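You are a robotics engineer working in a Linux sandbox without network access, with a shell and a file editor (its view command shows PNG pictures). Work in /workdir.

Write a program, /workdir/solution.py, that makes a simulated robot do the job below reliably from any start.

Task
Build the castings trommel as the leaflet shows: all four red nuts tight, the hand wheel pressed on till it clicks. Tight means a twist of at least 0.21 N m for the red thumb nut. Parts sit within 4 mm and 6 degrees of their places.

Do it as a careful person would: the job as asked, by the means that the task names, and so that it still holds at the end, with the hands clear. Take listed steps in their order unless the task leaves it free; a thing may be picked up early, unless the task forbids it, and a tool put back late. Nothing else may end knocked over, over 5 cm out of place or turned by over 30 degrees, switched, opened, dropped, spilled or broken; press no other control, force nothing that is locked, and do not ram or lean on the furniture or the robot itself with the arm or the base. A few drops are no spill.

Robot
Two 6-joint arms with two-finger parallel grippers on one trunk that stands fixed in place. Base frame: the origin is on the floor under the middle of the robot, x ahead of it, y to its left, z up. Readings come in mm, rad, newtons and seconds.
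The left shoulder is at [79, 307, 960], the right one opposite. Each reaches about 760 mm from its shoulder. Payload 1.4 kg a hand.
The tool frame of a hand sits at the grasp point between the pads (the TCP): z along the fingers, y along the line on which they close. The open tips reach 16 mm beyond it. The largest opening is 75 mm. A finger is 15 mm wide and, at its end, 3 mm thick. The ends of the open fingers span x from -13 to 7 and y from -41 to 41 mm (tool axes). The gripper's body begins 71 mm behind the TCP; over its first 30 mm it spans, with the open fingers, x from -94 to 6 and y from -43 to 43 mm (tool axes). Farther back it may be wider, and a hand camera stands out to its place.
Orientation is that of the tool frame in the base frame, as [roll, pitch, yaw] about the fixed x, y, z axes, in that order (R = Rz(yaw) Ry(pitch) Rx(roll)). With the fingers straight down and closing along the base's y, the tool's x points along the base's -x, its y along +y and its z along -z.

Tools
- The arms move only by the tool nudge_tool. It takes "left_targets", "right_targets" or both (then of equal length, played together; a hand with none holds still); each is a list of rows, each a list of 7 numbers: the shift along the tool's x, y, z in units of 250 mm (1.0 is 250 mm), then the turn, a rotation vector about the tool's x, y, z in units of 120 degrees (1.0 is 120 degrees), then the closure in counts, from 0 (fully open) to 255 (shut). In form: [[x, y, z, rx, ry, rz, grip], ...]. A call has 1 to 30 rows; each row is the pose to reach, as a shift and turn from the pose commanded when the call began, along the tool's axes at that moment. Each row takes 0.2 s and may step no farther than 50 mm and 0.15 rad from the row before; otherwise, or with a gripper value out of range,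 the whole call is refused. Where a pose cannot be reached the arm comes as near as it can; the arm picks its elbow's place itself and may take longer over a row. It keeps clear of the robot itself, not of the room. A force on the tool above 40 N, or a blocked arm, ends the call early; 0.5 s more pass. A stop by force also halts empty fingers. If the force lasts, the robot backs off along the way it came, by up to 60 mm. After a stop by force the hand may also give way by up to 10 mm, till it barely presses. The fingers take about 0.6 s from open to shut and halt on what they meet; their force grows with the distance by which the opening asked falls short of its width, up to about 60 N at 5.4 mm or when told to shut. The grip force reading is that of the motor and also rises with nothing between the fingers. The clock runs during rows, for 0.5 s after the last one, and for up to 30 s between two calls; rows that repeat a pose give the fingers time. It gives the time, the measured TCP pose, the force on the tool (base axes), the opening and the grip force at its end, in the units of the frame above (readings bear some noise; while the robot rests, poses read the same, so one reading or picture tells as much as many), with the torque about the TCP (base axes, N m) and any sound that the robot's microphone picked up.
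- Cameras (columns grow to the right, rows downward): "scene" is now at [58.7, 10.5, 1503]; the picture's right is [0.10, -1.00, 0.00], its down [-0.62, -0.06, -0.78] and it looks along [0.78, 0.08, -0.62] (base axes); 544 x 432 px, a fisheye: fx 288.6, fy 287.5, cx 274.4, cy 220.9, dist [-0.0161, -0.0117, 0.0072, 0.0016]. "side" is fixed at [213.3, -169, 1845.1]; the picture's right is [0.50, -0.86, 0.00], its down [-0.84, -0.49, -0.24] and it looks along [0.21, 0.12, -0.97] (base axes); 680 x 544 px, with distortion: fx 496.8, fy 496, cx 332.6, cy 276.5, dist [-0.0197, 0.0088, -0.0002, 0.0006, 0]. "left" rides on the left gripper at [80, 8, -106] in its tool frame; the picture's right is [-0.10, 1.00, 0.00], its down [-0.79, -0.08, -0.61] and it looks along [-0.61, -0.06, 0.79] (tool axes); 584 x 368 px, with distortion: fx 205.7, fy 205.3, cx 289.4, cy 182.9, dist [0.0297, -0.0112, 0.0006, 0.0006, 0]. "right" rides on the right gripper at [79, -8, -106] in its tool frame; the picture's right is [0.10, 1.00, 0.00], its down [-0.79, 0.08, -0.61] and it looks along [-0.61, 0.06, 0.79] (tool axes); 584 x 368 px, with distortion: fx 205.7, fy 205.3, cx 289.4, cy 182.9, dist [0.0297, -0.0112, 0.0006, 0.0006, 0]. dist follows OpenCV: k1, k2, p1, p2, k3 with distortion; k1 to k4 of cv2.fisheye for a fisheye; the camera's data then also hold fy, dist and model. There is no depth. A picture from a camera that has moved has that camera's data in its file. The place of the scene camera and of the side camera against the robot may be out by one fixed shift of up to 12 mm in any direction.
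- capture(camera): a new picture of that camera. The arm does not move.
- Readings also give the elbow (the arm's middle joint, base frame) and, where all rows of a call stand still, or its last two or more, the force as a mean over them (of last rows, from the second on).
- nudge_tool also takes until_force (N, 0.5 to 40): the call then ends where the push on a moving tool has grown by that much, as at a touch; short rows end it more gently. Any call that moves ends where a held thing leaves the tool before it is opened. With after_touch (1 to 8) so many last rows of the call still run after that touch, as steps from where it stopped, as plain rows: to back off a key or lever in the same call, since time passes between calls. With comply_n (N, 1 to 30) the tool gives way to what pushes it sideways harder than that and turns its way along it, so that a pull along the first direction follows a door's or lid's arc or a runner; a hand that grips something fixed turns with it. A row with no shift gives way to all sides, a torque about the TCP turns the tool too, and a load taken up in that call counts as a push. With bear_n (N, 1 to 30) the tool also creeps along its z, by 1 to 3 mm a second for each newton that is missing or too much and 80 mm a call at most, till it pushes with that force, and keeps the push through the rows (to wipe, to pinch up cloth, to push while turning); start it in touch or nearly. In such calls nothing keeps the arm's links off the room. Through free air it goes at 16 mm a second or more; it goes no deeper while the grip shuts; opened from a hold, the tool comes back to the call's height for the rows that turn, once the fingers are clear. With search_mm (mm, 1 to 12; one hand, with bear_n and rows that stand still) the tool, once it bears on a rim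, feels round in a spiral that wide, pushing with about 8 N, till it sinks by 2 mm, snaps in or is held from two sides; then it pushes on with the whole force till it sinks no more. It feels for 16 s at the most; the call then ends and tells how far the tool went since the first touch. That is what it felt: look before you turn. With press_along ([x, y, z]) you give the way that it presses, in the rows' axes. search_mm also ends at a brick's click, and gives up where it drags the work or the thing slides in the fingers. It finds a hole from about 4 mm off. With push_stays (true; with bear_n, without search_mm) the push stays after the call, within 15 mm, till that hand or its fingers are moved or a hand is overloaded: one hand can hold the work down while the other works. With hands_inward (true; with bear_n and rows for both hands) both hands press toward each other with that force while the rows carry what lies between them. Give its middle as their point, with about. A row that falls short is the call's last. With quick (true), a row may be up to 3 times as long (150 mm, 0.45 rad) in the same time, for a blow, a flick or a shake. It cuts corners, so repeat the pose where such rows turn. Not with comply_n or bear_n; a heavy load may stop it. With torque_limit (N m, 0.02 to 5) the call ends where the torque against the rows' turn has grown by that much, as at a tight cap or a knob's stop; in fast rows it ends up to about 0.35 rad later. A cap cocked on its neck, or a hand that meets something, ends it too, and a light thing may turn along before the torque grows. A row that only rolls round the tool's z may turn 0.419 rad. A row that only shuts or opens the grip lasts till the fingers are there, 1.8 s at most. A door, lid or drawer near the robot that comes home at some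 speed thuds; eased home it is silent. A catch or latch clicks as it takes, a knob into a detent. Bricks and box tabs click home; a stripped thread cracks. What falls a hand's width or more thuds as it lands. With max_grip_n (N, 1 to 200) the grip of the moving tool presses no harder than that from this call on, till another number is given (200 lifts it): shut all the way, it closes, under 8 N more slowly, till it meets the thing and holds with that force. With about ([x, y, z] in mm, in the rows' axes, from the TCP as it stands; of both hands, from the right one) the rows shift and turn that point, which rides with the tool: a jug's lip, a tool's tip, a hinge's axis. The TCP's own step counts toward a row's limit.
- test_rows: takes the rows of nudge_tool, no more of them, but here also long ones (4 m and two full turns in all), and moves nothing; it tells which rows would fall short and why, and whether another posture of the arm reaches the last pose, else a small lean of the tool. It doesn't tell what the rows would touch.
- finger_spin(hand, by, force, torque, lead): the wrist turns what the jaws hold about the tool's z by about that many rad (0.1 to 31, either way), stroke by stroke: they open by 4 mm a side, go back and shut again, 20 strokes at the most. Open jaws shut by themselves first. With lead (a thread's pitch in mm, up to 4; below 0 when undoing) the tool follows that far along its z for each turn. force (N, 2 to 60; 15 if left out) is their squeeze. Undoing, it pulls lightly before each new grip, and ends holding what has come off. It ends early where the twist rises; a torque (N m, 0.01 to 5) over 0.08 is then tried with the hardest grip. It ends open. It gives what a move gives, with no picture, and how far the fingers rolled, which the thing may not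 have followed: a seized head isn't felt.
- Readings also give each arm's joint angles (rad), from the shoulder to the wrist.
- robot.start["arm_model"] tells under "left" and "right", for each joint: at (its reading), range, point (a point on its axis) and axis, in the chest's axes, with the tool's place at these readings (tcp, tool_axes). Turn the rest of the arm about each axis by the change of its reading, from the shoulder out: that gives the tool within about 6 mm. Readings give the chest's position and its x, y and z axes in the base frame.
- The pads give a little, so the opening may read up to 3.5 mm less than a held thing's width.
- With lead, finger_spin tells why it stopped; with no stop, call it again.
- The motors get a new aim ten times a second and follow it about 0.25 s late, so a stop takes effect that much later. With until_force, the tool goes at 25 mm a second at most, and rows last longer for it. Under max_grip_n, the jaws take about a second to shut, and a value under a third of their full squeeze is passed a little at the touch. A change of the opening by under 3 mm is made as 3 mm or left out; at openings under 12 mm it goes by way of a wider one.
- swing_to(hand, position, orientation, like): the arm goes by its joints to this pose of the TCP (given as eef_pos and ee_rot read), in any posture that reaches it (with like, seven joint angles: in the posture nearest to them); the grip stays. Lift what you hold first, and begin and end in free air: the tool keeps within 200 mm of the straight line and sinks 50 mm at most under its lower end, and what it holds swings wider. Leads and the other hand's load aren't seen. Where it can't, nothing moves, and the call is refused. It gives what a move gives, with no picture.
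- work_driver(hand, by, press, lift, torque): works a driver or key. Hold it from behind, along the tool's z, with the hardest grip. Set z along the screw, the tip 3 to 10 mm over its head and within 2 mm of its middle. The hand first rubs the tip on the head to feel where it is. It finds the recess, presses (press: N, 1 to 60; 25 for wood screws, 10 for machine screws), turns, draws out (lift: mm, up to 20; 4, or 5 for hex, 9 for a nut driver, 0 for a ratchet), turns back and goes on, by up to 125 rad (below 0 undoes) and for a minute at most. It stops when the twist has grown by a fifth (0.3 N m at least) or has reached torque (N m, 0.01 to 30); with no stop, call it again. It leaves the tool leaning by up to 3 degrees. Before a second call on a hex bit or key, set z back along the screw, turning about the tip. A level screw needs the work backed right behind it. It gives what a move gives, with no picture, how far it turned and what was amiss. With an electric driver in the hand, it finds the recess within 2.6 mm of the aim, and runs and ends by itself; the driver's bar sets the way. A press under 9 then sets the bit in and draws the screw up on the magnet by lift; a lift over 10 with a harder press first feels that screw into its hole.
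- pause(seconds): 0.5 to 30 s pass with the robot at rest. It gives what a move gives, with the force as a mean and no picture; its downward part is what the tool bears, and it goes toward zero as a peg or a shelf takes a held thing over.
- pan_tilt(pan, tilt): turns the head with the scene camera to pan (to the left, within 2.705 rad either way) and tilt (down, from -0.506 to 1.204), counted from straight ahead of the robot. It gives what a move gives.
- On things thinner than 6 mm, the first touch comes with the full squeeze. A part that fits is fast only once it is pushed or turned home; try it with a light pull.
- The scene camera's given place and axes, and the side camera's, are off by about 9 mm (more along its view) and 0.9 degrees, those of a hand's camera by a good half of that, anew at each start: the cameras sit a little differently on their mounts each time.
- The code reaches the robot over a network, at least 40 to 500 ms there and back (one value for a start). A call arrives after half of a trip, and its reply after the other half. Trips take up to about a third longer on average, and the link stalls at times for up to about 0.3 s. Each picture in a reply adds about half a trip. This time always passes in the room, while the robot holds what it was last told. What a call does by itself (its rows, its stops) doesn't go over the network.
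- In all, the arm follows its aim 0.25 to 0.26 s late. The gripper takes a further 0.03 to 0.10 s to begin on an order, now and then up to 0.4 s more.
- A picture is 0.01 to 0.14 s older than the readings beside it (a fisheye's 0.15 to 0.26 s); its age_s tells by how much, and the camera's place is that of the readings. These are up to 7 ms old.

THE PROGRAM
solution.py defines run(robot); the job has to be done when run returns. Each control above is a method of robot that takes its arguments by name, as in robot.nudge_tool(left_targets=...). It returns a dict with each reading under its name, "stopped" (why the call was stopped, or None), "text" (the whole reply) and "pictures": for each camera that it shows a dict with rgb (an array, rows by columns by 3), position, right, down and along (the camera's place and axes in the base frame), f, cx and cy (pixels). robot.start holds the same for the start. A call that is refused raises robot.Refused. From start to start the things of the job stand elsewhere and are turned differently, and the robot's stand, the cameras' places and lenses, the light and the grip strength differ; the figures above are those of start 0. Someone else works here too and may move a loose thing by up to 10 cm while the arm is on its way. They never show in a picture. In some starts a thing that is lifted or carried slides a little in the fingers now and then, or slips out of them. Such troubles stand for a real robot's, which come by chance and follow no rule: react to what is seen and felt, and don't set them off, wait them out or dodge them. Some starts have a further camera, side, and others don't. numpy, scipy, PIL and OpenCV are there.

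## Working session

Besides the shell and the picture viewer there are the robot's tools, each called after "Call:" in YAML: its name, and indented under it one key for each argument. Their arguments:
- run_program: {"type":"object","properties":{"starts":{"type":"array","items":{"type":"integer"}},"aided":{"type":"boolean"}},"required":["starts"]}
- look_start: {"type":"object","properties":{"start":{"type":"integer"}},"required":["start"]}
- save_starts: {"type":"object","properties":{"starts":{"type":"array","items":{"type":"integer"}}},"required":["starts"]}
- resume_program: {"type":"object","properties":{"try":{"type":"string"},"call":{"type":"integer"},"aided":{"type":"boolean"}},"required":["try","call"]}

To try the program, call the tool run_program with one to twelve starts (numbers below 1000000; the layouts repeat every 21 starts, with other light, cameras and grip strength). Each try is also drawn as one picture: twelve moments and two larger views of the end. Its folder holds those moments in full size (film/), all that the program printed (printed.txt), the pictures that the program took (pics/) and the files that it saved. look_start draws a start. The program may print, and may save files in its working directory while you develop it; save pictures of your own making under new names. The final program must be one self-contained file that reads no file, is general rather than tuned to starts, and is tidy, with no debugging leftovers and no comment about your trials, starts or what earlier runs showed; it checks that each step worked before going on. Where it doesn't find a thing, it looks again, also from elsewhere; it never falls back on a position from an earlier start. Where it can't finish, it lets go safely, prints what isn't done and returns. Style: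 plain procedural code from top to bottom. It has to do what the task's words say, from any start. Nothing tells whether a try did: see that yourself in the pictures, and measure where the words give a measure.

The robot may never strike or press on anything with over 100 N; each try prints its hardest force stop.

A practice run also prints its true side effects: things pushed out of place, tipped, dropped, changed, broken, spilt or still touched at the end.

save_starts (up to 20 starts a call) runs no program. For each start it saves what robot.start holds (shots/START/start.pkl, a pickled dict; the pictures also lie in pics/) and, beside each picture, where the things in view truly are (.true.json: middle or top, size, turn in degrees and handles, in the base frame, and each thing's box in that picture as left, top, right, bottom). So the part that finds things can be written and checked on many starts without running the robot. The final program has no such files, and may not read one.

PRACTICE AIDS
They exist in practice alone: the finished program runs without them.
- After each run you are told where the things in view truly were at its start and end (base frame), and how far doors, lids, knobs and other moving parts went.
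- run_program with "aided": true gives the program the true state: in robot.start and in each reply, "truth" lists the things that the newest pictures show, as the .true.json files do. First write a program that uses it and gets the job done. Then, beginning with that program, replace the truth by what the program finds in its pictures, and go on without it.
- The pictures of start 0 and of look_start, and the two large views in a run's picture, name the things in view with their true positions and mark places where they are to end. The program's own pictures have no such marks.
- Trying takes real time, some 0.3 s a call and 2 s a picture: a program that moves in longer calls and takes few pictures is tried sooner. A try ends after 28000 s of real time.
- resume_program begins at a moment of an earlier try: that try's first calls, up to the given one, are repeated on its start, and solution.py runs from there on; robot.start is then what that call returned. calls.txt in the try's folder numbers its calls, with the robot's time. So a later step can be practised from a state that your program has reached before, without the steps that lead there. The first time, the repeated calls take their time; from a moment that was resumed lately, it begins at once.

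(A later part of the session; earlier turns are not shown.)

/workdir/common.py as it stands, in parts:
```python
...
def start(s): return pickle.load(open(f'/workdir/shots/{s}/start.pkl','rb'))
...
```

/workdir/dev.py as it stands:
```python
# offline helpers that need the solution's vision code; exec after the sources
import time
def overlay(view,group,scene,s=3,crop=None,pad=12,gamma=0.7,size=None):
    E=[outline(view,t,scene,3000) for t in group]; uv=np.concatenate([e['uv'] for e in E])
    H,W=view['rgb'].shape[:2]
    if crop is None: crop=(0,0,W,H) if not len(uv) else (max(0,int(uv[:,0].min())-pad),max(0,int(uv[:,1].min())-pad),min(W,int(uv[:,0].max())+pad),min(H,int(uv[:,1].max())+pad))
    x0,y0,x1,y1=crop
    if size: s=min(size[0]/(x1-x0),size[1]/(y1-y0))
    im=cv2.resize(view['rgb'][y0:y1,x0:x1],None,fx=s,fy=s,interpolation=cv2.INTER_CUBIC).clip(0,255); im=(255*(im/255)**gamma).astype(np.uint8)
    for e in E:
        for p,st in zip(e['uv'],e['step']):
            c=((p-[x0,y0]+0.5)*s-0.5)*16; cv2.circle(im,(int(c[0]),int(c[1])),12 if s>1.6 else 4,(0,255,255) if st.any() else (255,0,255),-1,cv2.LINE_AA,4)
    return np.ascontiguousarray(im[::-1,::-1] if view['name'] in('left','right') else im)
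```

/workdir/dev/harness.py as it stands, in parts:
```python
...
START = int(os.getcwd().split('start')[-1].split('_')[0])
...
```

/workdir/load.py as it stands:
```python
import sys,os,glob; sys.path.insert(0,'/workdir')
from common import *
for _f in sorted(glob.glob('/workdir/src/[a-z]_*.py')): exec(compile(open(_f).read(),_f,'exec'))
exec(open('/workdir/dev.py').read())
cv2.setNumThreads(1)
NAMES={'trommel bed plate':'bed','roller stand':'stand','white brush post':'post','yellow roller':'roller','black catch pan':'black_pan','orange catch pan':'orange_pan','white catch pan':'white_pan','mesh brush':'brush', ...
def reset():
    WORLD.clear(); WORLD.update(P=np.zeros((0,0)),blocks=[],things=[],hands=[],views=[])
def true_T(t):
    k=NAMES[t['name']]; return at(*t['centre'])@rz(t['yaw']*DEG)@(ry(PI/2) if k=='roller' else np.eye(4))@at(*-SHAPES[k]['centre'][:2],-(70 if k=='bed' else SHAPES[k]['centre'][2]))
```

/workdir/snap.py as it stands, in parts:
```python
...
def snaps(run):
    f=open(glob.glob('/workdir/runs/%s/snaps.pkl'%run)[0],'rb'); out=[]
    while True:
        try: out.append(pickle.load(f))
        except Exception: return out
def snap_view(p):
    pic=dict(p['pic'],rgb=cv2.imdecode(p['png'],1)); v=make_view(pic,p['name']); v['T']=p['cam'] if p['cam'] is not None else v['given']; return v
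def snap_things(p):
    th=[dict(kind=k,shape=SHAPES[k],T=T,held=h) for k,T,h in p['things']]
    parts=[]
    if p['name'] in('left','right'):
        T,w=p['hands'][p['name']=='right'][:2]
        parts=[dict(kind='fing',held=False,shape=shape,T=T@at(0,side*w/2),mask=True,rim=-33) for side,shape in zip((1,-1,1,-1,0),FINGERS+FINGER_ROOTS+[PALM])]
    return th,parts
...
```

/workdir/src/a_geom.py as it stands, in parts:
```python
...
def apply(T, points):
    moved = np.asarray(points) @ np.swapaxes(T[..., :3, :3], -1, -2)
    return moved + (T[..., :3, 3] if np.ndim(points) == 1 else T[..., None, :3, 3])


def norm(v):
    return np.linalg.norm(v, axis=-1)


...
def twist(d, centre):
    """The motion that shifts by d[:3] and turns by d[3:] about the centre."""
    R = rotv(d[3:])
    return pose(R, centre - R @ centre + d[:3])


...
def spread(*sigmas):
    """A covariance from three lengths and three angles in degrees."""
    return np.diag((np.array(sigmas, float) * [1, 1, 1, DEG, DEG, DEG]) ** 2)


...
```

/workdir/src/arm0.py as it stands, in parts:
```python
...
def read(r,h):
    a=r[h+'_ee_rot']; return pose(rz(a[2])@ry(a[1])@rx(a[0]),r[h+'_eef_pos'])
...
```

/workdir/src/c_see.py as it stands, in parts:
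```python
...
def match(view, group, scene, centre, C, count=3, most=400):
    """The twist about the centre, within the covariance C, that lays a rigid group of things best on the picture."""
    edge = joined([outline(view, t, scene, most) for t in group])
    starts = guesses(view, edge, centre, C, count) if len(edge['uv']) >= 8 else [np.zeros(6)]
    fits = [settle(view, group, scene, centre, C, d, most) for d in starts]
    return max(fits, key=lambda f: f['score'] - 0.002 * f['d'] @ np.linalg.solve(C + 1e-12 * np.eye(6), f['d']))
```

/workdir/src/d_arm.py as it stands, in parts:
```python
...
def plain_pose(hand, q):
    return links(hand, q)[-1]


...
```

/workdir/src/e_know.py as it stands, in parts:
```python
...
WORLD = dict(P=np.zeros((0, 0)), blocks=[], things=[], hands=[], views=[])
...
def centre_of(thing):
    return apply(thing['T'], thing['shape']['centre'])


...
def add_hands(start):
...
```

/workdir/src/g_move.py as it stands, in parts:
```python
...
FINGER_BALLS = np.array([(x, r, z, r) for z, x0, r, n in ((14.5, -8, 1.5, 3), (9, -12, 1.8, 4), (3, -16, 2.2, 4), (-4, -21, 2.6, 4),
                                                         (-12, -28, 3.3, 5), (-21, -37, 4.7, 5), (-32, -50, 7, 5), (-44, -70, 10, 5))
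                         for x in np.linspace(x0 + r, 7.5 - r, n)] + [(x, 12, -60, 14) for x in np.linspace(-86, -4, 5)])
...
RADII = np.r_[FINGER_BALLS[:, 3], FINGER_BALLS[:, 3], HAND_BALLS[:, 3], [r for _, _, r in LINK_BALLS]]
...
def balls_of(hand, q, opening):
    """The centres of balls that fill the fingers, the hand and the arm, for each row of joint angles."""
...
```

```bash
cd /workdir; cat > lg.sh <<'EOF'
#!/bin/bash
# lg.sh RUN START [from] [width]
awk -v f=${3:-23} '$1>=f || /Error/' /workdir/runs/$1_start$2/log.txt | grep -v '^  File\|^    \+[~^a-z]\|\.pic\|^$\|Traceback\|== ' | sed 's/| \(left\|right\) joints allow[^]]*\]//g; s/  */ /g' | cut -c1-${4:-250}
EOF
chmod +x lg.sh; for s in 54 96 75; do echo "## $s"; ./lg.sh 010 $s 23 420; done
```

```text
## 54
 26 68 at grasp miss=[0.2 0.5 0.4]
 27 70 shut width=55.40 due=56
 28 72 costs c=[0.]
 32 79 hover off=[-3. -1.5 29.4]
 33 82 hover off=[ 0.1 -0.2 25.4]
 34 99 !! nudge_tool stopped=None text=left joints allow a turn about the tool's z of: [3.84, -0.349] | the left tool went since the first touch: [3.2, 2.9, -0.7]
 34 99 searched off=[ 2.5 2.5 20.9] f=[-1.9 3.5 9.1]
 35 99 seen off=[ 4.1 5. 22.4] tilt=[-1.1 3.4]
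 36 101 still off=[ 4.1 5.3 22.1]
 37 102 opened moved=[ 4.2 1.1 -22.1]
 38 104 backed miss=[ 6.9 1.1 -23.8]
 39 104 left fit=[ 9. -0. -0.9 -1.8 -0.9 0.1]
 39 104 plan post hand=left cost=0.27 k=7 spot=False
 44 119 at grasp miss=[-0.7 0.9 -1.2]
 45 120 shut width=16.60 due=18
 46 122 costs c=[inf inf inf inf inf 0.2 0.1 0.2 0.2 0.2 inf inf inf inf inf inf inf inf inf inf inf inf inf inf]
 50 130 hover off=[ -2.7 -2.5 128.8]
 51 132 hover off=[ 1.4 1.6 128.1]
 52 145 !! nudge_tool stopped=None text=left joints allow a turn about the tool's z of: [2.443, -1.745]
 52 145 searched off=[ 6.6 11.6 52.7] f=[-0.2 -0.2 1.3]
 53 145 seen off=[ 8.6 11.2 52.1] tilt=[-0.5 0.8]
 54 147 still off=[ 8.6 11.2 52.1]
 55 153 down off=[ 6.5 17.5 8.7]
 56 154 opened moved=[-11.7 6.1 -12. ]
 57 156 backed miss=[-6. 1.9 -8. ]
 58 156 left fit=[ 1.7 2. -4.5 -0. -0.6 0.1]
 58 156 plan stand hand=left cost=3.50 k=47 spot=False
 62 168 at grasp miss=[-0.2 -0.1 0.2]
 63 169 shut width=21.40 due=22
 64 171 costs c=[inf 0.]
 69 184 hover off=[-1.2 -1.1 31.6]
 70 187 hover off=[-2. 1.9 29.9]
 71 205 !! nudge_tool stopped=None text=left joints allow a turn about the tool's z of: [1.222, -2.967] | the left tool went since the first touch: [-0.5, 1.4, -2.7]
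 71 205 searched off=[-3.4 5. 27.5] f=[-9.1 3.6 10.4]
 72 205 seen off=[-3. 4.9 29.2] tilt=[-4.3 2.6]
 73 207 still off=[-3.1 5.1 29.3]
 74 209 !! nudge_tool stopped=None text=left hand out of reach, approached as far as the arm can: row 1 (row 1: the arm can't take that pose from this posture; short by 0.0 mm and 0.087 rad) 
 74 209 opened moved=[-0.2 -1.2 3.1]
 75 211 backed miss=[ -5.3 19.7 -35.1]
 76 211 left fit=[ 4.7 1.9 32. -2.6 -4.5 0.1]
## 96
 26 64 at grasp miss=[-0.7 0.4 0. ]
 27 65 shut width=21.60 due=22
 28 67 costs c=[inf 0.]
 33 79 hover off=[-2.9 -1.6 32.3]
 34 81 hover off=[ 3.3 -2.5 29.5]
 35 99 !! nudge_tool stopped=None text=left joints allow a turn about the tool's z of: [1.222, -2.967] | the left tool went since the first touch: [-1.2, 0.1, -5.9]
 35 99 searched off=[ 5. 1.6 26.2] f=[ 0.7 -5.8 12.1]
 36 99 seen off=[ 4. 2.1 29.1] tilt=[-8. 0.2]
 37 101 still off=[ 4.1 1.7 28.8]
 38 102 opened moved=[ -5.6 6.7 -17.7]
 39 103 !! nudge_tool stopped=stopped in row 4 (left hand): the held thing left the tool; the commanded pose is now the measured one text=left joints allow a turn about the tool's z of: [1.222, -2.967] | stopped in row 4 (left hand): the held thing left the tool; the commanded pose is now the measured one
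 39 103 backed miss=[ 8.9 -5.3 -42.7]
 40 103 left fit=[-5.5 4.5 8.8 1.8 -5.9 -0.4]
 40 103 ERROR e=no grasp takes the nut to its place
 40 103 ERROR e=no grasp takes the nut to its place
TypeError: cannot unpack non-iterable NoneType object
## 75
 26 69 at grasp miss=[-0.2 -0.3 0.1]
 27 70 shut width=21.50 due=22
 33 85 hover off=[-1.4 1.1 30.7]
 34 88 peck off=[-0.3 -1.4 -8.8]
 35 90 down off=[2.3 1.3 7.2]
 36 93 seated off=[0.1 2.3 6.5]
 37 93 seen off=[1. 1.7 6.6]
 40 97 left good=True fit=[ 0.6 -0.8 4.2 -5.4 0.2 1.5]
 40 97 plan nut hand=left cost=1.51 k=7 spot=False
 44 106 at grasp miss=[0.7 1.7 1. ]
 45 108 shut width=27.40 due=27.60
 46 110 costs c=[inf inf inf inf inf inf 1.7 inf inf inf inf inf inf inf inf inf inf inf inf inf inf inf 0.9 inf]
 50 117 hover off=[-3.4 -2. 18.9]
 51 120 hover off=[ 0.2 0.8 19.1]
 52 122 peck off=[ 0.5 -0.5 17. ]
 53 122 seen off=[ 0.4 -0.3 16.8]
 54 124 pressed off=[-1.7 -0.6 15.4]
 55 124 seen off=[-1.1 -0.7 15.2]
 56 127 turned off=[-2.6 -3.6 14.1] tq=[-40. -54. 244.] w=27.40
 58 128 seen off=[-3.3 -2.1 14.8] tilt=[ 3.7 -2.7]
 62 134 regrip off=[ 0.1 -1.1 14.3] w=26.80
 63 136 turned off=[-3.4 -2.4 12.8] tq=[ -22. -154. 218.] w=26.80
 65 138 seen off=[-3.5 -3.2 8.7] tilt=[ 0.9 -0.1]
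 69 144 regrip off=[-1. 0.5 8.6] w=26.80
 70 146 turned off=[-5.3 -2. 7.2] tq=[ -57. -139. 190.] w=26.80
 72 147 seen off=[-5.2 -0.2 8.3] tilt=[ 1.3 -0.4]
 76 153 regrip off=[-1.6 3.9 7.4] w=27.20
 77 156 turned off=[-3.9 -3.1 6.7] tq=[ -25. -200. 261.] w=27.20
 79 157 seen off=[-4.4 -0.8 7.8] tilt=[ 2.3 -1.2]
 83 163 regrip off=[-2. 4.4 7.3] w=27.90
 84 166 turned off=[-3.5 -3.1 6.7] tq=[ 14. -117. 240.] w=26.80
 86 167 seen off=[-5.6 -0.2 7.3] tilt=[ 2.5 -2.1]
 90 173 regrip off=[ 6.3 9.5 12.4] w=0.00
RuntimeError: the nut slipped out of the fingers
```

```bash
cd /workdir
./lg.sh 010 33 68 200; for s in 138 159; do echo "## $s"; ./lg.sh 010 $s 22 170; done;  for s in 16 37 58; do echo "## $s"; ./lg.sh 010 $s 22 170 | grep -v 'hover\|at grasp'; done; echo '## 117'; ./lg.sh 010 117 22 170 | grep -v 'hover\|at grasp\|seen\|wiggle'
```

```text
 68 147 peck off=[-0. 0.1 -5.7]
 69 149 down off=[1.3 1.3 2. ]
 70 152 seated off=[0.4 2.4 2.6]
 71 152 seen off=[1.1 1.9 2.6]
 74 155 left good=True fit=[ 2. -1.5 2.7 -0.2 -0.6 -0.3]
 74 155 plan roller hand=left cost=0.44 k=5 spot=False
 79 169 at grasp miss=[-0.9 0.5 0.2]
 80 170 shut width=34.50 due=36
 85 182 hover off=[ 0.5 -0.9 33.1]
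 86 185 peck off=[-0.1 -0.3 -6.3]
 87 187 down off=[ 5.6 1.8 17. ]
 88 190 seated off=[ 7.2 2.3 17.2]
 89 190 seen off=[ 8.1 1. 18.3]
 92 193 left good=False fit=[-1.8 -2.2 -0.5 -0.8 0.6 -1.1]
 92 193 plan roller hand=left cost=0.55 k=1 spot=False
 96 203 at grasp miss=[ 0.7 -0.2 0. ]
 97 204 shut width=34.50 due=36
 103 217 hover off=[-0.8 0.3 30.2]
 104 220 peck off=[ 0.8 -0.2 -5.6]
 105 222 down off=[-0.4 1.1 -1.1]
 106 225 seated off=[ 0.1 1.5 -1.1]
 107 225 seen off=[ 0.5 1.7 -1.9]
 110 228 left good=True fit=[ 1.7 -0.1 -1.7 -0. 0.6 0.4]
 110 228 plan roller hand=left cost=0.49 k=1 spot=False
 115 242 at grasp miss=[ 0.9 -0.7 1.5]
 116 244 shut width=34.30 due=36
 121 251 hover off=[-0.2 -1.3 31.4]
 122 254 peck off=[-1. -0.7 -6.1]
 123 256 down off=[0.8 1.7 2.8]
 124 259 seated off=[0.7 1.6 3. ]
 125 259 seen off=[0.8 1.7 2.7]
 128 262 left good=True fit=[ 1.3 -1. 1. -0.3 0.4 -0. ]
 128 262 plan drum hand=left cost=2.41 k=3 spot=False
 133 278 at grasp miss=[0.8 0.6 0.6]
 134 280 shut width=9.70 due=10
 140 292 hover off=[ 6.5 1.2 10.1]
 141 296 peck off=[ 4.3 1.5 -1.8]
 142 300 wiggle off=[ 4.2 1.5 -1.5]
 143 302 !! nudge_tool stopped=None text=left joints allow a turn about the tool's z of: [2.618, -1.396] | heard: thud
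 144 302 hover off=[-8.5 -4.9 8.6]
 145 306 peck off=[-0. -1.1 -5.1]
 146 307 down off=[ 0.7 -0.6 1.9]
 147 310 seated off=[-0.2 0.2 1.5]
 148 310 seen off=[0. 0.4 1.7]
 151 314 left good=True fit=[ 0.9 -1. 3.7 3.1 -0.5 -2.1]
## 138
 22 45 found r=tab lea21 bed14 lef9 rig9 dru31 ora33 bla38 whe35 bru23 rol rol rol rol nut42 nut39 nut41 nut38 pos pos whi27 hop26 sta22 sta21
 28 69 pull moved=[-2.8 -1.1 1.6] f=[12.1 -1.5 -2.7] tilt=[-0.6 -3.4 0.3]
 30 71 pull moved=[-19.8 0.9 1.8] f=[14.1 3.5 -3.3] tilt=[-0.1 -4.8 3.4]
 32 74 pull moved=[-38.7 1.4 2.5] f=[13.3 6.3 -2.7] tilt=[ 0.8 -6.6 6.1]
 34 76 pull moved=[-66. -0.5 2.4] f=[13. 7.3 -2.7] tilt=[ 1.1 -6.8 9.6]
 36 79 pull moved=[-86.9 -5.2 3.7] f=[14.2 8.4 -2.6] tilt=[ 1.1 -7.7 11.5]
 38 81 pull moved=[-118.8 -11. 2.6] f=[12.8 9.1 -3.8] tilt=[ 1.3 -6.6 12.6]
 40 84 pull moved=[-139.9 -17.5 3.1] f=[12.7 6.9 -1.9] tilt=[ 2.3 -8.1 9.9]
 42 86 pull moved=[-165.5 -22.7 3.5] f=[14.5 8.3 -1.1] tilt=[ 2.2 -8.2 11.1]
## 159
 22 44 found r=tab lea26 bed21 lef17 rig18 dru31 ora33 bla44 whe43 bru34 rol rol rol rol nut47 nut47 nut44 nut45 pos pos whi28 hop31 sta26 sta25
 22 44 plan orange_pan hand=right cost=0.00 k=15 spot=False
 27 66 at grasp miss=[-0.3 1.1 -0.1]
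 28 68 shut width=0.00 due=60
 30 71 ERROR e=the fingers missed the orange_pan
 30 71 plan orange_pan hand=right cost=0.00 k=15 spot=False
 34 77 at grasp miss=[0.5 1. 0.1]
 35 79 shut width=0.00 due=60
 37 82 ERROR e=the fingers missed the orange_pan
 37 82 plan white_pan hand=right cost=0.09 k=14 spot=False
 41 89 at grasp miss=[-0.1 -0.6 -1. ]
 42 91 shut width=0.00 due=41.00
 44 94 ERROR e=the fingers missed the white_pan
 44 94 plan white_pan hand=right cost=0.09 k=14 spot=False
 48 100 at grasp miss=[-0.1 -1. -1.1]
 49 102 shut width=0.00 due=41.00
 51 105 ERROR e=the fingers missed the white_pan
 51 105 plan black_pan hand=right cost=4.80 k=25 spot=False
 55 115 !! nudge_tool stopped=None text=right hand out of reach, approached as far as the arm can: row 4 (row 4: the arm would meet the robot's body; short by 6.0 mm and 
 55 115 at grasp miss=[ -5.9 1.5 -15.3]
 56 116 shut width=1.80 due=60
 58 119 ERROR e=the fingers missed the black_pan
 58 119 plan black_pan hand=right cost=3.46 k=25 spot=False
 62 126 !! nudge_tool stopped=None text=right hand out of reach, approached as far as the arm can: row 5 (row 5: the arm would meet the robot's body; short by 8.0 mm and 
 62 126 at grasp miss=[ -4.5 0.7 -12.4]
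 63 127 shut width=1.80 due=60
 65 130 ERROR e=the fingers missed the black_pan
## 16
 22 44 found r=tab lea23 bed20 lef13 rig14 dru47 ora42 bla38 whe35 bru54 rol rol rol rol nut47 nut45 nut46 nut36 pos pos whi25 hop31 sta25 sta25
 22 44 plan stand hand=left cost=3.12 k=27 spot=False
 27 62 shut width=29.40 due=30
 34 79 peck off=[ 1.4 0.8 -4.3]
 35 81 down off=[-1.7 0.5 1.5]
 36 83 seated off=[-0.8 1.2 1.8]
 37 83 seen off=[-0.4 1.7 1.2]
 40 87 left good=True fit=[ 0.6 -1.8 0.9 -0.4 0. -0.2]
 40 87 ERROR e=no grasp takes the nut to its place
 40 87 ERROR e=no grasp takes the nut to its place
TypeError: cannot unpack non-iterable NoneType object
## 37
 22 42 found r=tab lea27 bed20 lef13 rig14 dru45 ora36 bla36 whe35 bru51 rol rol rol rol nut44 nut44 nut43 nut34 pos pos whi22 hop28 sta23 sta22
 22 42 plan stand hand=left cost=3.13 k=23 spot=False
 27 62 shut width=29.30 due=30
 33 74 peck off=[-0. -0.1 -6. ]
 34 76 down off=[-2.3 0. 5.2]
 35 79 seated off=[-1.5 0.9 5.6]
 36 79 seen off=[-1.3 0.8 5.8]
 39 82 left good=True fit=[ 0.2 1.3 6.1 2.1 -2.6 -1.2]
 39 82 ERROR e=no grasp takes the nut to its place
 39 82 ERROR e=no grasp takes the nut to its place
TypeError: cannot unpack non-iterable NoneType object
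## 58
 22 47 found r=tab lea31 bed25 lef18 rig19 dru43 ora38 bla38 whe36 bru54 rol rol rol rol nut45 nut47 nut46 nut40 pos pos whi27 hop26 sta22 sta22
 22 47 plan post hand=right cost=0.27 k=7 spot=False
 28 71 shut width=15.70 due=18
 34 84 peck off=[-1.1 0.5 0.7]
 35 88 wiggle off=[-1.3 1.8 -5. ]
 36 94 down off=[-0.2 -1.2 1.2]
 37 96 seated off=[-0.9 0.2 1.6]
 38 96 seen off=[-0.4 -0.3 1.5]
 41 100 left good=True fit=[ 0.8 0. 0.8 0.5 -0.3 -1.7]
 41 100 ERROR e=no grasp takes the nut to its place
 41 100 ERROR e=no grasp takes the nut to its place
TypeError: cannot unpack non-iterable NoneType object
## 117
 22 46 found r=tab lea28 bed24 lef14 rig17 dru29 ora35 bla44 whe43 bru33 rol rol rol rol nut47 nut47 nut46 nut46 pos pos whi29 hop25 sta25 sta22
 22 46 plan post hand=left cost=0.27 k=7 spot=False
 27 66 shut width=17.10 due=18
 33 78 peck off=[2.2 4. 2.9]
 37 87 peck off=[2.8 4.9 2.9]
 41 96 peck off=[1.6 4.5 2.9]
 45 106 peck off=[2.3 4.4 2.7]
 49 115 peck off=[-1.1 -0.3 1.6]
 51 125 down off=[-1.1 1.6 2.4]
 52 128 seated off=[-3.5 2.7 2.5]
 56 131 left good=True fit=[1.2 0. 0.9 0.3 0.4 0.1]
 56 131 plan post hand=left cost=0.27 k=7 spot=False
 61 143 shut width=16.80 due=18
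 67 153 peck off=[-0.6 -2.2 -8.1]
 68 158 down off=[0.3 0.3 1.8]
 69 161 seated off=[-0.2 1.1 2.2]
 73 164 left good=True fit=[ 0.1 0.5 1.8 0.2 0. -0. ]
 73 164 plan brush hand=right cost=1.67 k=18 spot=False
 79 181 shut width=20.60 due=22
 85 192 peck off=[ 0.5 -0. -9.5]
 86 195 down off=[-1.1 1.2 4.9]
 87 197 seated off=[-0.9 1.6 4.3]
 91 201 left good=True fit=[ 1.3 -0.2 2.6 0.1 1.3 0.1]
 91 201 plan nut hand=left cost=0.70 k=6 spot=False
 97 217 shut width=28.10 due=27.60
 98 219 costs c=[0.2 0.3 0.4 0.4 0.4 0.7 2.4 inf inf inf inf inf inf inf inf inf inf inf inf inf inf inf 1.6 0.4]
 104 230 peck off=[ 1.3 0.4 17. ]
 106 232 pressed off=[-0.8 -0.6 14.8]
 108 234 turned off=[-0.6 0.6 13.1] tq=[ 0. -12. 8.] w=28.10
 114 241 regrip off=[ 0.4 -0. 16. ] w=26.70
 115 244 turned off=[ 0.4 0.1 16.1] tq=[ 0. 30. 11.] w=26.70
 121 251 regrip off=[ 0.8 0.7 12.4] w=28.10
 122 253 turned off=[-0.4 0.4 12.1] tq=[-2. 5. 16.] w=27.80
 128 260 regrip off=[ 0.2 0.5 11.8] w=28.10
 129 262 turned off=[ 3.7 5.4 19.5] tq=[-9. 5. 16.] w=28.10
 135 269 regrip off=[ 0.7 0.8 11.3] w=26.40
 136 272 turned off=[ 2.4 3.3 14.9] tq=[ -9. -20. 10.] w=26.40
 142 278 regrip off=[-0.9 2.6 12. ] w=0.00
RuntimeError: the nut slipped out of the fingers
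```

```bash
cd /workdir && export OMP_NUM_THREADS=1 OPENBLAS_NUM_THREADS=1; awk '$1>=101' runs/010_start117/log.txt | grep 'seen\|\.pic' | sed 's/left_:[^ ]* //g; s/right:[^ ]* //g' | cut -c1-90 | tr '\n' ';' | sed 's/  */ /g'; python3 snap.py 010_start117 102 105 107 110 112 117 119 124 126 131 133 140 --s 3 --crop 232,110,342,230 --cols 4 --raw
```

```text
 102 225 .pic c=left f=bed:0.58(1.9) nut:0.64(0.2); 105 230 seen off=[ 1.3 0.7 16.8]; 105 230 .pic c=left f=bed:0.58(0.7) nut:0.67(0.7); 107 232 seen off=[-0.7 -0.7 14.7]; 107 232 .pic c=left f=bed:0.58(0.8) nut:0.67(0.5); 110 235 seen off=[ 0.4 0.5 15.2] tilt=[0.1 0.6]; 110 235 .pic c=left f=bed:0.66(2.4) nut:0.59(0.2); 112 237 .pic c=left f=bed:0.64(0.8) right:0.55(1.2); 117 245 seen off=[-2. 0.3 11.5] tilt=[-0. -0.4]; 117 245 .pic c=left f=bed:0.62(2.1) nut:0.20(1.7) nut:0.58(5.4); 119 246 .pic c=left f=bed:0.65(0.8) right:0.56(1.7); 124 254 seen off=[-0.8 0.2 10.1] tilt=[0.2 0.1]; 124 254 .pic c=left f=bed:0.68(2.2) nut:0.59(2.9); 126 256 .pic c=left f=bed:0.66(1.1) right:0.57(1.2); 131 263 seen off=[-1.4 0.8 10.2] tilt=[ 0.6 -0.4]; 131 263 .pic c=left f=bed:0.68(2.4) nut:0.63(2.7); 133 265 .pic c=left f=bed:0.69(1.4) right:0.58(1.6); 138 272 seen off=[ 0.4 0.4 10. ] tilt=[-0. -0.5]; 138 272 .pic c=left f=bed:0.68(2.7) nut:0.64(3.0); 140 274 .pic c=left f=bed:0.69(2.0) right:0.58(1.5);
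```

View /workdir/tmp/v.png

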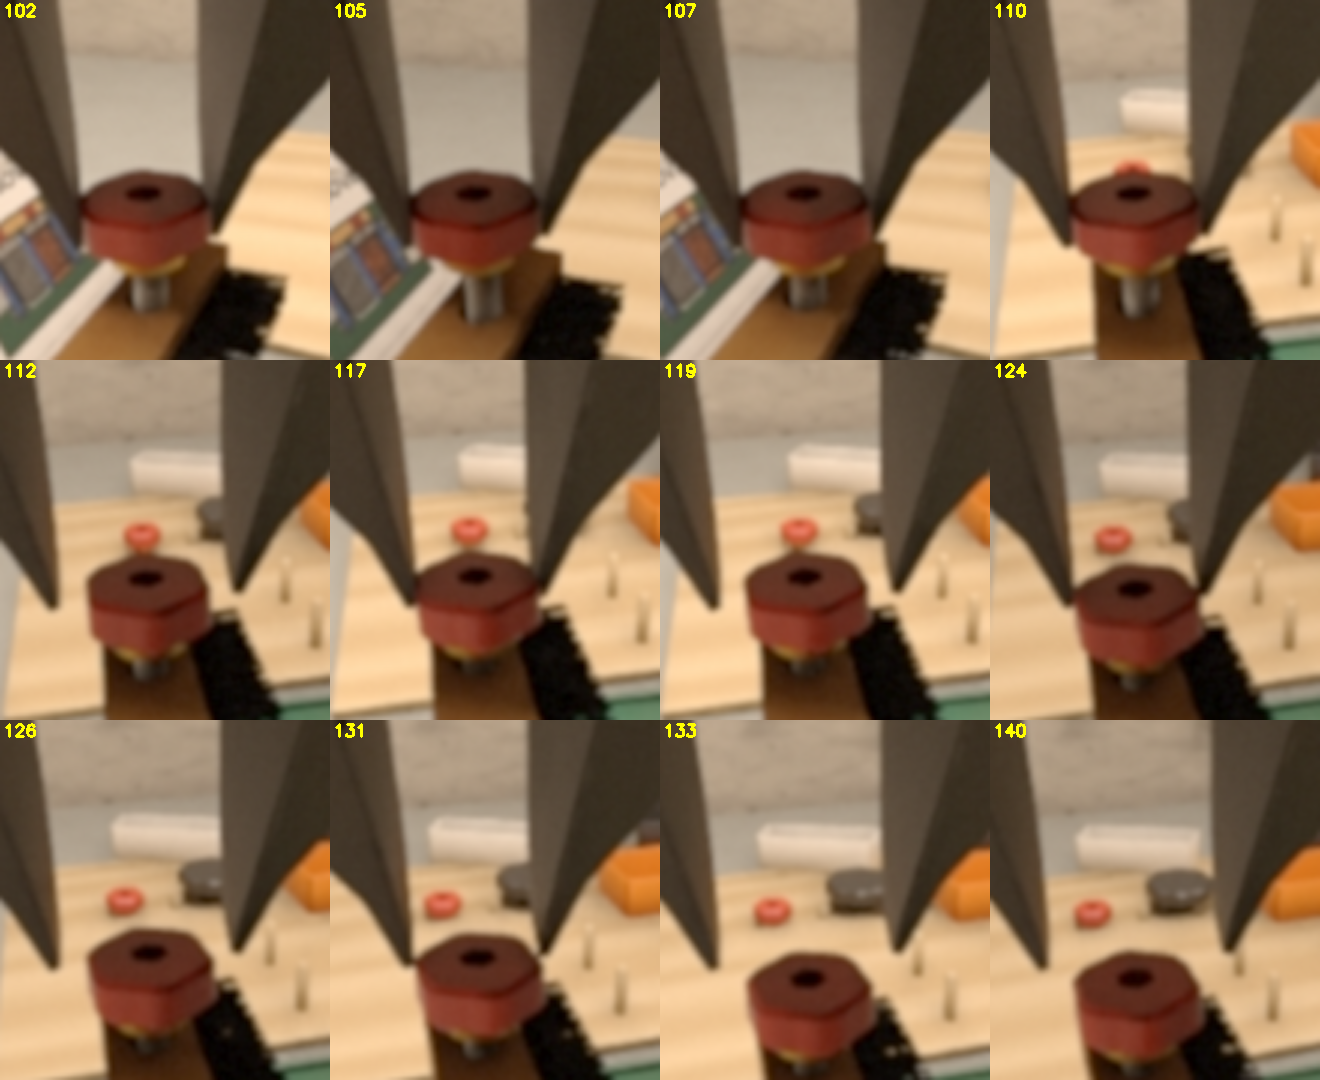

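```bash
cd /workdir && cat > tmp/zb.py <<'EOF'
exec(open('/workdir/snap.py').read().split("if __name__")[0])
for run,ns,kind in (('009_start12',(51,68),'stand'),('010_start16',(40,),'stand'),('009_start33',(63,81),'post'),('010_start117',(56,73),'post'),('010_start58',(41,),'post')):
    S={p['n']:p for p in snaps(run) if 'png' in p}
    for n in ns:
        p=S[n]; v=snap_view(p); th,parts=snap_things(p); bed=[t for t in th if t['kind']=='bed'][0]
        t=min([t for t in th if t['kind']==kind],key=lambda t:norm(t['T'][:3,3]-parts[0]['T'][:3,3]))
        out=[]
        for g in (bed,t):
            f=match(v,[g],th+parts,centre_of(g),spread(3,3,3,1,1,1) if g is bed else spread(3,3,3,.3,.3,2),most=900); out.append(twist(f['d'],f['centre'])@g['T'])
        print(run,n,'ekf',(inv(bed['T'])@t['T'])[:3,3],'raw',(inv(out[0])@out[1])[:3,3],'bed only',(inv(out[0])@t['T'])[:3,3],'cam',apply(inv(bed['T']),v['T'][:3,3]).round(),'bedz %.1f'%bed['T'][2,3])
EOF
cat > tmp/body.py <<'EOF'
exec(open('/workdir/load.py').read())
import re
P=pickle.load(open('/workdir/runs/010_start12/probe.pkl','rb'))
print(P[0][2]); print(P[3][2][:900])
import collections
print(collections.Counter(w for _,_,t in P for w in set(re.findall(r"row \d+: ([^;)]*)",t))))
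EOF
export OMP_NUM_THREADS=1 OPENBLAS_NUM_THREADS=1; python3 tmp/zb.py; python3 tmp/body.py
```

```text
009_start12 51 ekf [-85.24   1.14  15.14] raw [-84.74   0.86  14.7 ] bed only [-84.63   1.38  14.04] cam [ -90. -120.  209.] bedz 736.1
009_start12 68 ekf [86.55  1.49 14.27] raw [86.12  0.9  14.63] bed only [86.16  1.3  14.11] cam [  85. -144.  193.] bedz 736.2
010_start16 40 ekf [84.76  1.93 14.7 ] raw [85.01  0.96 14.44] bed only [84.92  1.7  14.22] cam [  68. -184.  127.] bedz 736.5
009_start33 63 ekf [-44.8   77.05  15.01] raw [-44.65  76.93  14.71] bed only [-44.64  77.07  14.61] cam [-52. -87. 149.] bedz 736.1
009_start33 81 ekf [45.2  77.59 15.32] raw [44.81 76.92 15.09] bed only [44.37 77.22 14.73] cam [161. -29. 144.] bedz 736.1
010_start117 56 ekf [-45.04  77.38  14.71] raw [-44.58  79.22  13.29] bed only [-44.53  79.87  12.72] cam [-54. -81. 144.] bedz 736.4
010_start117 73 ekf [44.45 76.32 15.63] raw [44.8  76.28 15.34] bed only [45.03 76.36 15.05] cam [-73. -33. 145.] bedz 736.5
010_start58 41 ekf [44.16 76.33 14.57] raw [44.92 76.29 14.47] bed only [44.04 75.73 13.65] cam [170. 169. 144.] bedz 736.5
every row is in reach
every row is in reach
Counter({"the arm would meet the robot's body": 277, 'joint 6 at its end (1 is at the shoulder': 4, 'joint 4 at its end (1 is at the shoulder': 1})
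```

```bash
cd /workdir && cat > tmp/body.py <<'EOF'
exec(open('/workdir/load.py').read())
import re
from scipy.optimize import minimize
P=pickle.load(open('/workdir/runs/010_start12/probe.pkl','rb'))
print([t for _,_,t in P if 'body' in t][0][:600])
add_hands(start(12)); B=[];L=[];H=[]
for h,q,t in P:
    if t.startswith('REF') or 'at its end' in t: continue
    bad=[int(r) for r in re.findall(r"row (\d+): the arm would meet",t)]
    n=min(bad) if bad else len(q)+1
    if n==1: continue
    hand=WORLD['hands'][h]; b=balls_of(hand,q,75.0)*[1,hand['side'],1]
    for k in range(max(0,n-3),min(n,len(q))): B.append(b[k]); L.append(k==n-1); H.append(plain_pose(hand,q[k]))
B=np.array(B);L=np.array(L); print(len(L),L.sum())
nf=len(FINGER_BALLS); grp=np.r_[np.where(FINGER_BALLS[:,2]>-40,0,1),np.where(FINGER_BALLS[:,2]>-40,0,1),[2]*12,3,4,5,5,5,6,7,8,9]
B=B[:,:len(grp)]; R=RADII[:len(grp)]
def sd(c,h): 
    d=np.abs(B-c)-h; return norm(np.maximum(d,0))+np.minimum(d.max(-1),0)
def dist(x):
    a=sd(np.array([x[0]-200,0,(x[1]+x[2])/2]),np.array([200,x[3],(x[1]-x[2])/2])); b=sd(np.array([x[4]-100,0,700]),np.array([100,x[5],900]))
    c=np.hypot(np.hypot(B[...,0]-60,B[...,1]-300),np.maximum(np.abs(B[...,2]-930)-30,0))-x[6]
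    return np.stack([a,b,c],-1)-(R+x[7:][grp])[:,None]
x0=np.r_[130,898,860,380,70,70,62,np.zeros(10)]
def loss(x,s):
    d=dist(x).min((1,2)); return np.logaddexp(0,np.where(L,d,-d)/s).clip(0,6).sum()+((x-x0)**2).sum()/2000
x=x0
for s in (10,4,2): x=minimize(loss,x,args=(s,),method='L-BFGS-B',options=dict(eps=0.3,maxiter=40)).x; d=dist(x); print(x.round(),((d.min((1,2))<0)!=L).sum())
import collections
k=d.reshape(len(d),-1).argmin(1); print(collections.Counter(zip(grp[k//3][L].tolist(),(k%3)[L].tolist())))
m=d.min((1,2)); print(np.sort(m[L])[-12:],np.sort(m[~L])[:12])
EOF
export OMP_NUM_THREADS=1 OPENBLAS_NUM_THREADS=1; python3 tmp/body.py
```

```text
left hand would fall short: row 7, 8, 9, 10, 11 (row 7: the arm would meet the robot's body; short by 4.0 mm and 0.0 rad; no clear posture reaches the last pose from here; it does with the tool turned by [-0.175, 0.192, 0.035] rad about the base axes)
1667 277
[160. 848. 807. 417.  14.  64.  57.   0.   2.   2.   5.  -4.  13. -32.  -7.  -7. -20.] 118
[165. 854. 804. 423.  23.  64.  63.  -1.  -0.  -0.   1.  -6.  11. -28.  -7.  -8. -17.] 89
[167. 856. 806. 425.  25.  65.  65.  -3.  -2.  -2.  -1.  -8.   9. -26.  -7.  -8. -17.] 95
Counter({(1, 0): 99, (5, 0): 62, (0, 0): 57, (5, 2): 26, (4, 0): 9, (2, 0): 8, (3, 0): 7, (1, 2): 4, (4, 2): 3, (9, 0): 1, (5, 1): 1})
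[ 7.6   7.61  8.23  8.59  9.9   9.97 10.02 10.72 11.08 13.53 14.72 16.45] [-12.87 -11.64 -10.08  -9.66  -9.46  -8.14  -7.97  -6.88  -5.41  -5.17  -5.06  -3.66]
```

```bash
cd /workdir && ls runs/010_start159/film | head -20; python3 -c "
import cv2,glob
f=sorted(glob.glob('runs/010_start33/film/*'));print([cv2.imread(x).shape for x in f[-3:]])
import numpy as np
a=[cv2.resize(cv2.imread(x),(640,480)) for x in (f[-3],f[-1])]; cv2.imwrite('tmp/v.png',np.hstack(a))"
```

```text
00_0s.png
01_10s.png
02_16s.png
03_30s.png
04_44s.png
05_64s.png
06_69s.png
07_82s.png
08_94s.png
09_111s.png
10_118s.png
11_130s.png
[(400, 640, 3), (400, 640, 3), (400, 640, 3)]
```

View /workdir/tmp/v.png

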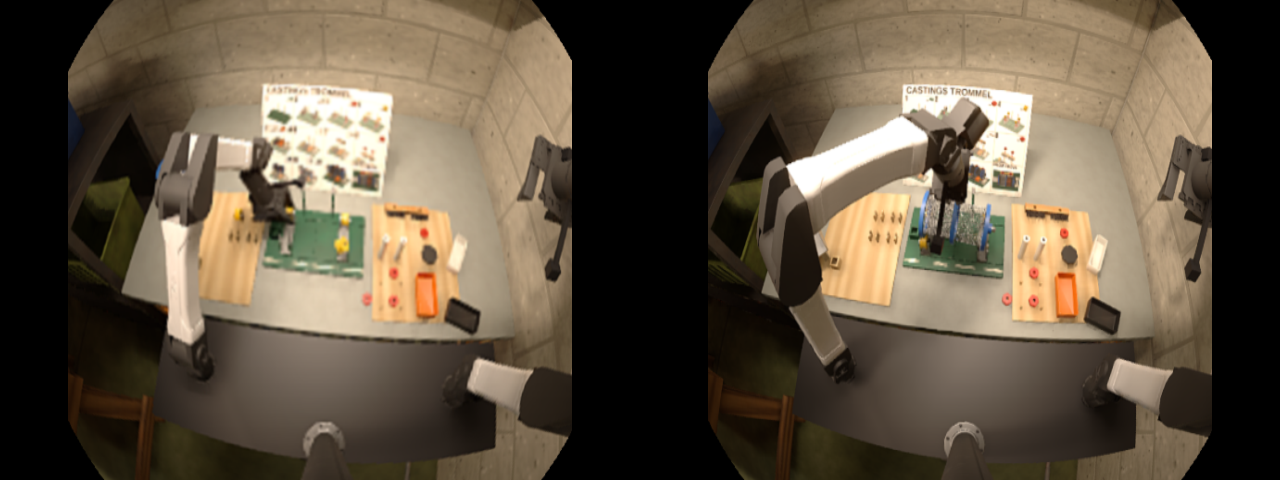

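```bash
cd /workdir && python3 -c "
import cv2
a=cv2.imread('runs/010_start138/film.png');print(a.shape); h=a.shape[0]; cv2.imwrite('tmp/v.png',a[int(h*0.5):])"; cat tmp/dry.py; cat tmp/par.sh; cat tmp/mk.py tmp/sv.py
```

```text
(1000, 1280, 3)
exec(open('/workdir/load.py').read())
def loadw(s):
    reset(); WORLD.update(pickle.load(open('/workdir/tmp/d%d.pkl'%s,'rb')))
    for t in WORLD['things']: t['shape']=SHAPES[t['kind']]
    for h in WORLD['hands']: h['q']=PARKED*[h['side'],1,1,1,1,1]; h['aim']=plain_pose(h,h['q'])
    refresh()
CNT=dict(rows=0,calls=0,looks=0)
def play(moves,**o):
    for h,poses,op in moves:
        D=inv(np.r_[[h['aim']],np.asarray(poses)[:-1]])@np.asarray(poses)
        assert norm(D[:,:3,3]).max()<50 and Rotation.from_matrix(D[:,:3,:3]).magnitude().max()<.15
        op=np.broadcast_to(op,len(poses))[-1]
        h.update(aim=poses[-1],opening=op,q=plain_joints(h,poses[-1]),width=op if op else WORLD.get('due',0)); CNT['rows']+=len(poses); CNT['calls']+=1
    refresh(); return True
def look(c): CNT['looks']+=1
def measure(*a,**k): return dict(good=True,score=1)
def level_out(t): pass
OUT=[]
def note(tag,**k):
    if tag.startswith('plan'): OUT.append('%s %s%.1f#%d%s'%(tag[5:8],k['hand'][0],k['cost'],k['k'],'*'*k['spot']))
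_pu=pick_up
def pick_up(t,p): WORLD['due']=p['width']; _pu(t,p)
BACKLASH=BACKLASH*1e-3
if sys.argv[0].endswith('dry.py'):
  for s in map(int,sys.argv[1:]):
    loadw(s); OUT.clear(); t0=time.time(); CNT.update(rows=0,calls=0,looks=0)
    bed=the('bed')
    if os.environ.get('PULL'):
        dx=the('table')['T'][0,3]+5-apply(bed['T'],bed['shape']['corners'])[:,0].min(); bed['local']=at(min(dx,0))@bed['local']; refresh()
    for kind,place,entry in STEPS:
        t=[t for t in things_of(kind) if t['place'] is None][0]
        try: mount(t,bed,place,X if kind=='wheel' else Z,entry)
        except RuntimeError as e:
            OUT.append('FAIL(%s)'%e); t.update(hand=None,local=bed['T']@place,place=place,found=True)
            for h in WORLD['hands']: h.update(holds=None,q=PARKED*[h['side'],1,1,1,1,1]); h['aim']=plain_pose(h,h['q'])
            refresh()
    print(s,'%.0fs'%(time.time()-t0),list(CNT.values()),' '.join(OUT),flush=True)
export OMP_NUM_THREADS=1 OPENBLAS_NUM_THREADS=1; (python3 $1 0 1 2 3 4 5 6 7 8 9 10 > tmp/o1.txt 2>&1 &  python3 $1 11 12 13 14 15 16 17 18 19 20 > tmp/o2.txt 2>&1; wait); cat tmp/o1.txt tmp/o2.txt
# rebuild cached worlds with every part found (for dry runs)
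exec(open('/workdir/tmp/sv.py').read())
for s in map(int,sys.argv[1:]):
    tr=prep(s,0,True); cl=[clues(v) for v in WORLD['views']]; front=the('table')['T'][0,3]; out=[]
    b=[t for t in tr if 'bed' in t['name']][0]; off=np.r_[the('bed')['T'][:2,3]-b['centre'][:2],0]
    for t in WORLD['things']:
        if not (t['found'] or find_in_holder(t)):
            B=the('left_board' if t['kind'] in('drum','hopper','stand','roller') else 'right_board')['T']
            find(t,cl[:1] if s==0 and t['kind']=='drum' else cl,(front+250,B[1,3],0),(250,300,PI))
            cs=[np.array(x['centre'])+off for x in tr if NAMES.get(x['name'])==t['kind']]
            P=apply(t['T'],t['shape']['corners']); c=(P.min(0)+P.max(0))/2
            e=min([min(norm(c-x),norm(centre_of(t)-x)) for x in cs]) if cs and t['kind']!='nut' else 0
            out.append('%s %s%s'%(t['kind'][:3],','.join('%.0f'%(100*x) for x in sorted([r[0] for r in t['results']])[::-1][:2]),' E%.0f'%e if e>9 else ''))
    print(s,'|'.join(out)); WORLD['views']=[]; pickle.dump(WORLD,open('tmp/d%d.pkl'%s,'wb'))
exec(open('/workdir/load.py').read())
KINDS=['table','leaflet','bed','left_board','right_board']
PARTS=['drum','orange_pan','black_pan','wheel','brush']+['roller']*4+['nut']*4+['post']*2+['white_pan','hopper','stand','stand']
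def prep(s,upto=15,fresh=False):
    f='tmp/w%d.pkl'%s
    V,tr=survey_log(s)
    if os.path.exists(f) and not fresh:
        reset(); WORLD.update(pickle.load(open(f,'rb'))); return tr
    reset(); add_hands(V[0][2])
    for k in KINDS+PARTS: add_thing(k)
    v=make_view(V[0][1],'scene'); cam=v['camera']=add_camera('scene',v['given'],spread(7,7,10,.6,.6,.6))
    find_landmarks(v)
    for t in things_of(*LANDMARKS): measure(v,[t],0.25,rough=2)
    H={h['name']:h for h in WORLD['hands']}; N=[]
    for c,p,r in V[1:]:
        note_readings(r); H[c].setdefault('looks',0); globals()['call']=lambda *a,**k:dict(pictures={c:p}); w=look(H[c]['camera']); keep_view(w); w['anchor']=the(c+'_board'); w['local']=inv(w['anchor']['T'])@w['T']
    b=[t for t in tr if 'bed' in t['name']][0]
    0 and print(s,np.array(N),the('bed')['T'][:2,3]-b['centre'][:2],[h['errors'][:3] for h in H.values()])
    v['T']=cam['T']
    for w in WORLD['views'][1:]: w['T']=w['anchor']['T']@w['local']
    front=the('table')['T'][0,3]
    for t in WORLD['things'][5:5+upto]:
        T=search_area(t)
        if T is not None:
            T,C,sc=examine(t['shape'],T,spread(2,2,1,2,2,2),WORLD['views']); suppose(t,T,C+spread(1,1,1,1,1,1),GROUND); t['results']=[(sc,)]
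        else: find(t,WORLD['views'],(front+265,50,0),(275,670,PI))
    for w in WORLD['views']: w['slopes']={}
    pickle.dump(WORLD,open(f,'wb')); return tr
if __name__=='__main__' and len(sys.argv)>1 and sys.argv[0].endswith('sv.py'):
    for s in map(int,sys.argv[1:]): prep(s,fresh=True)
```

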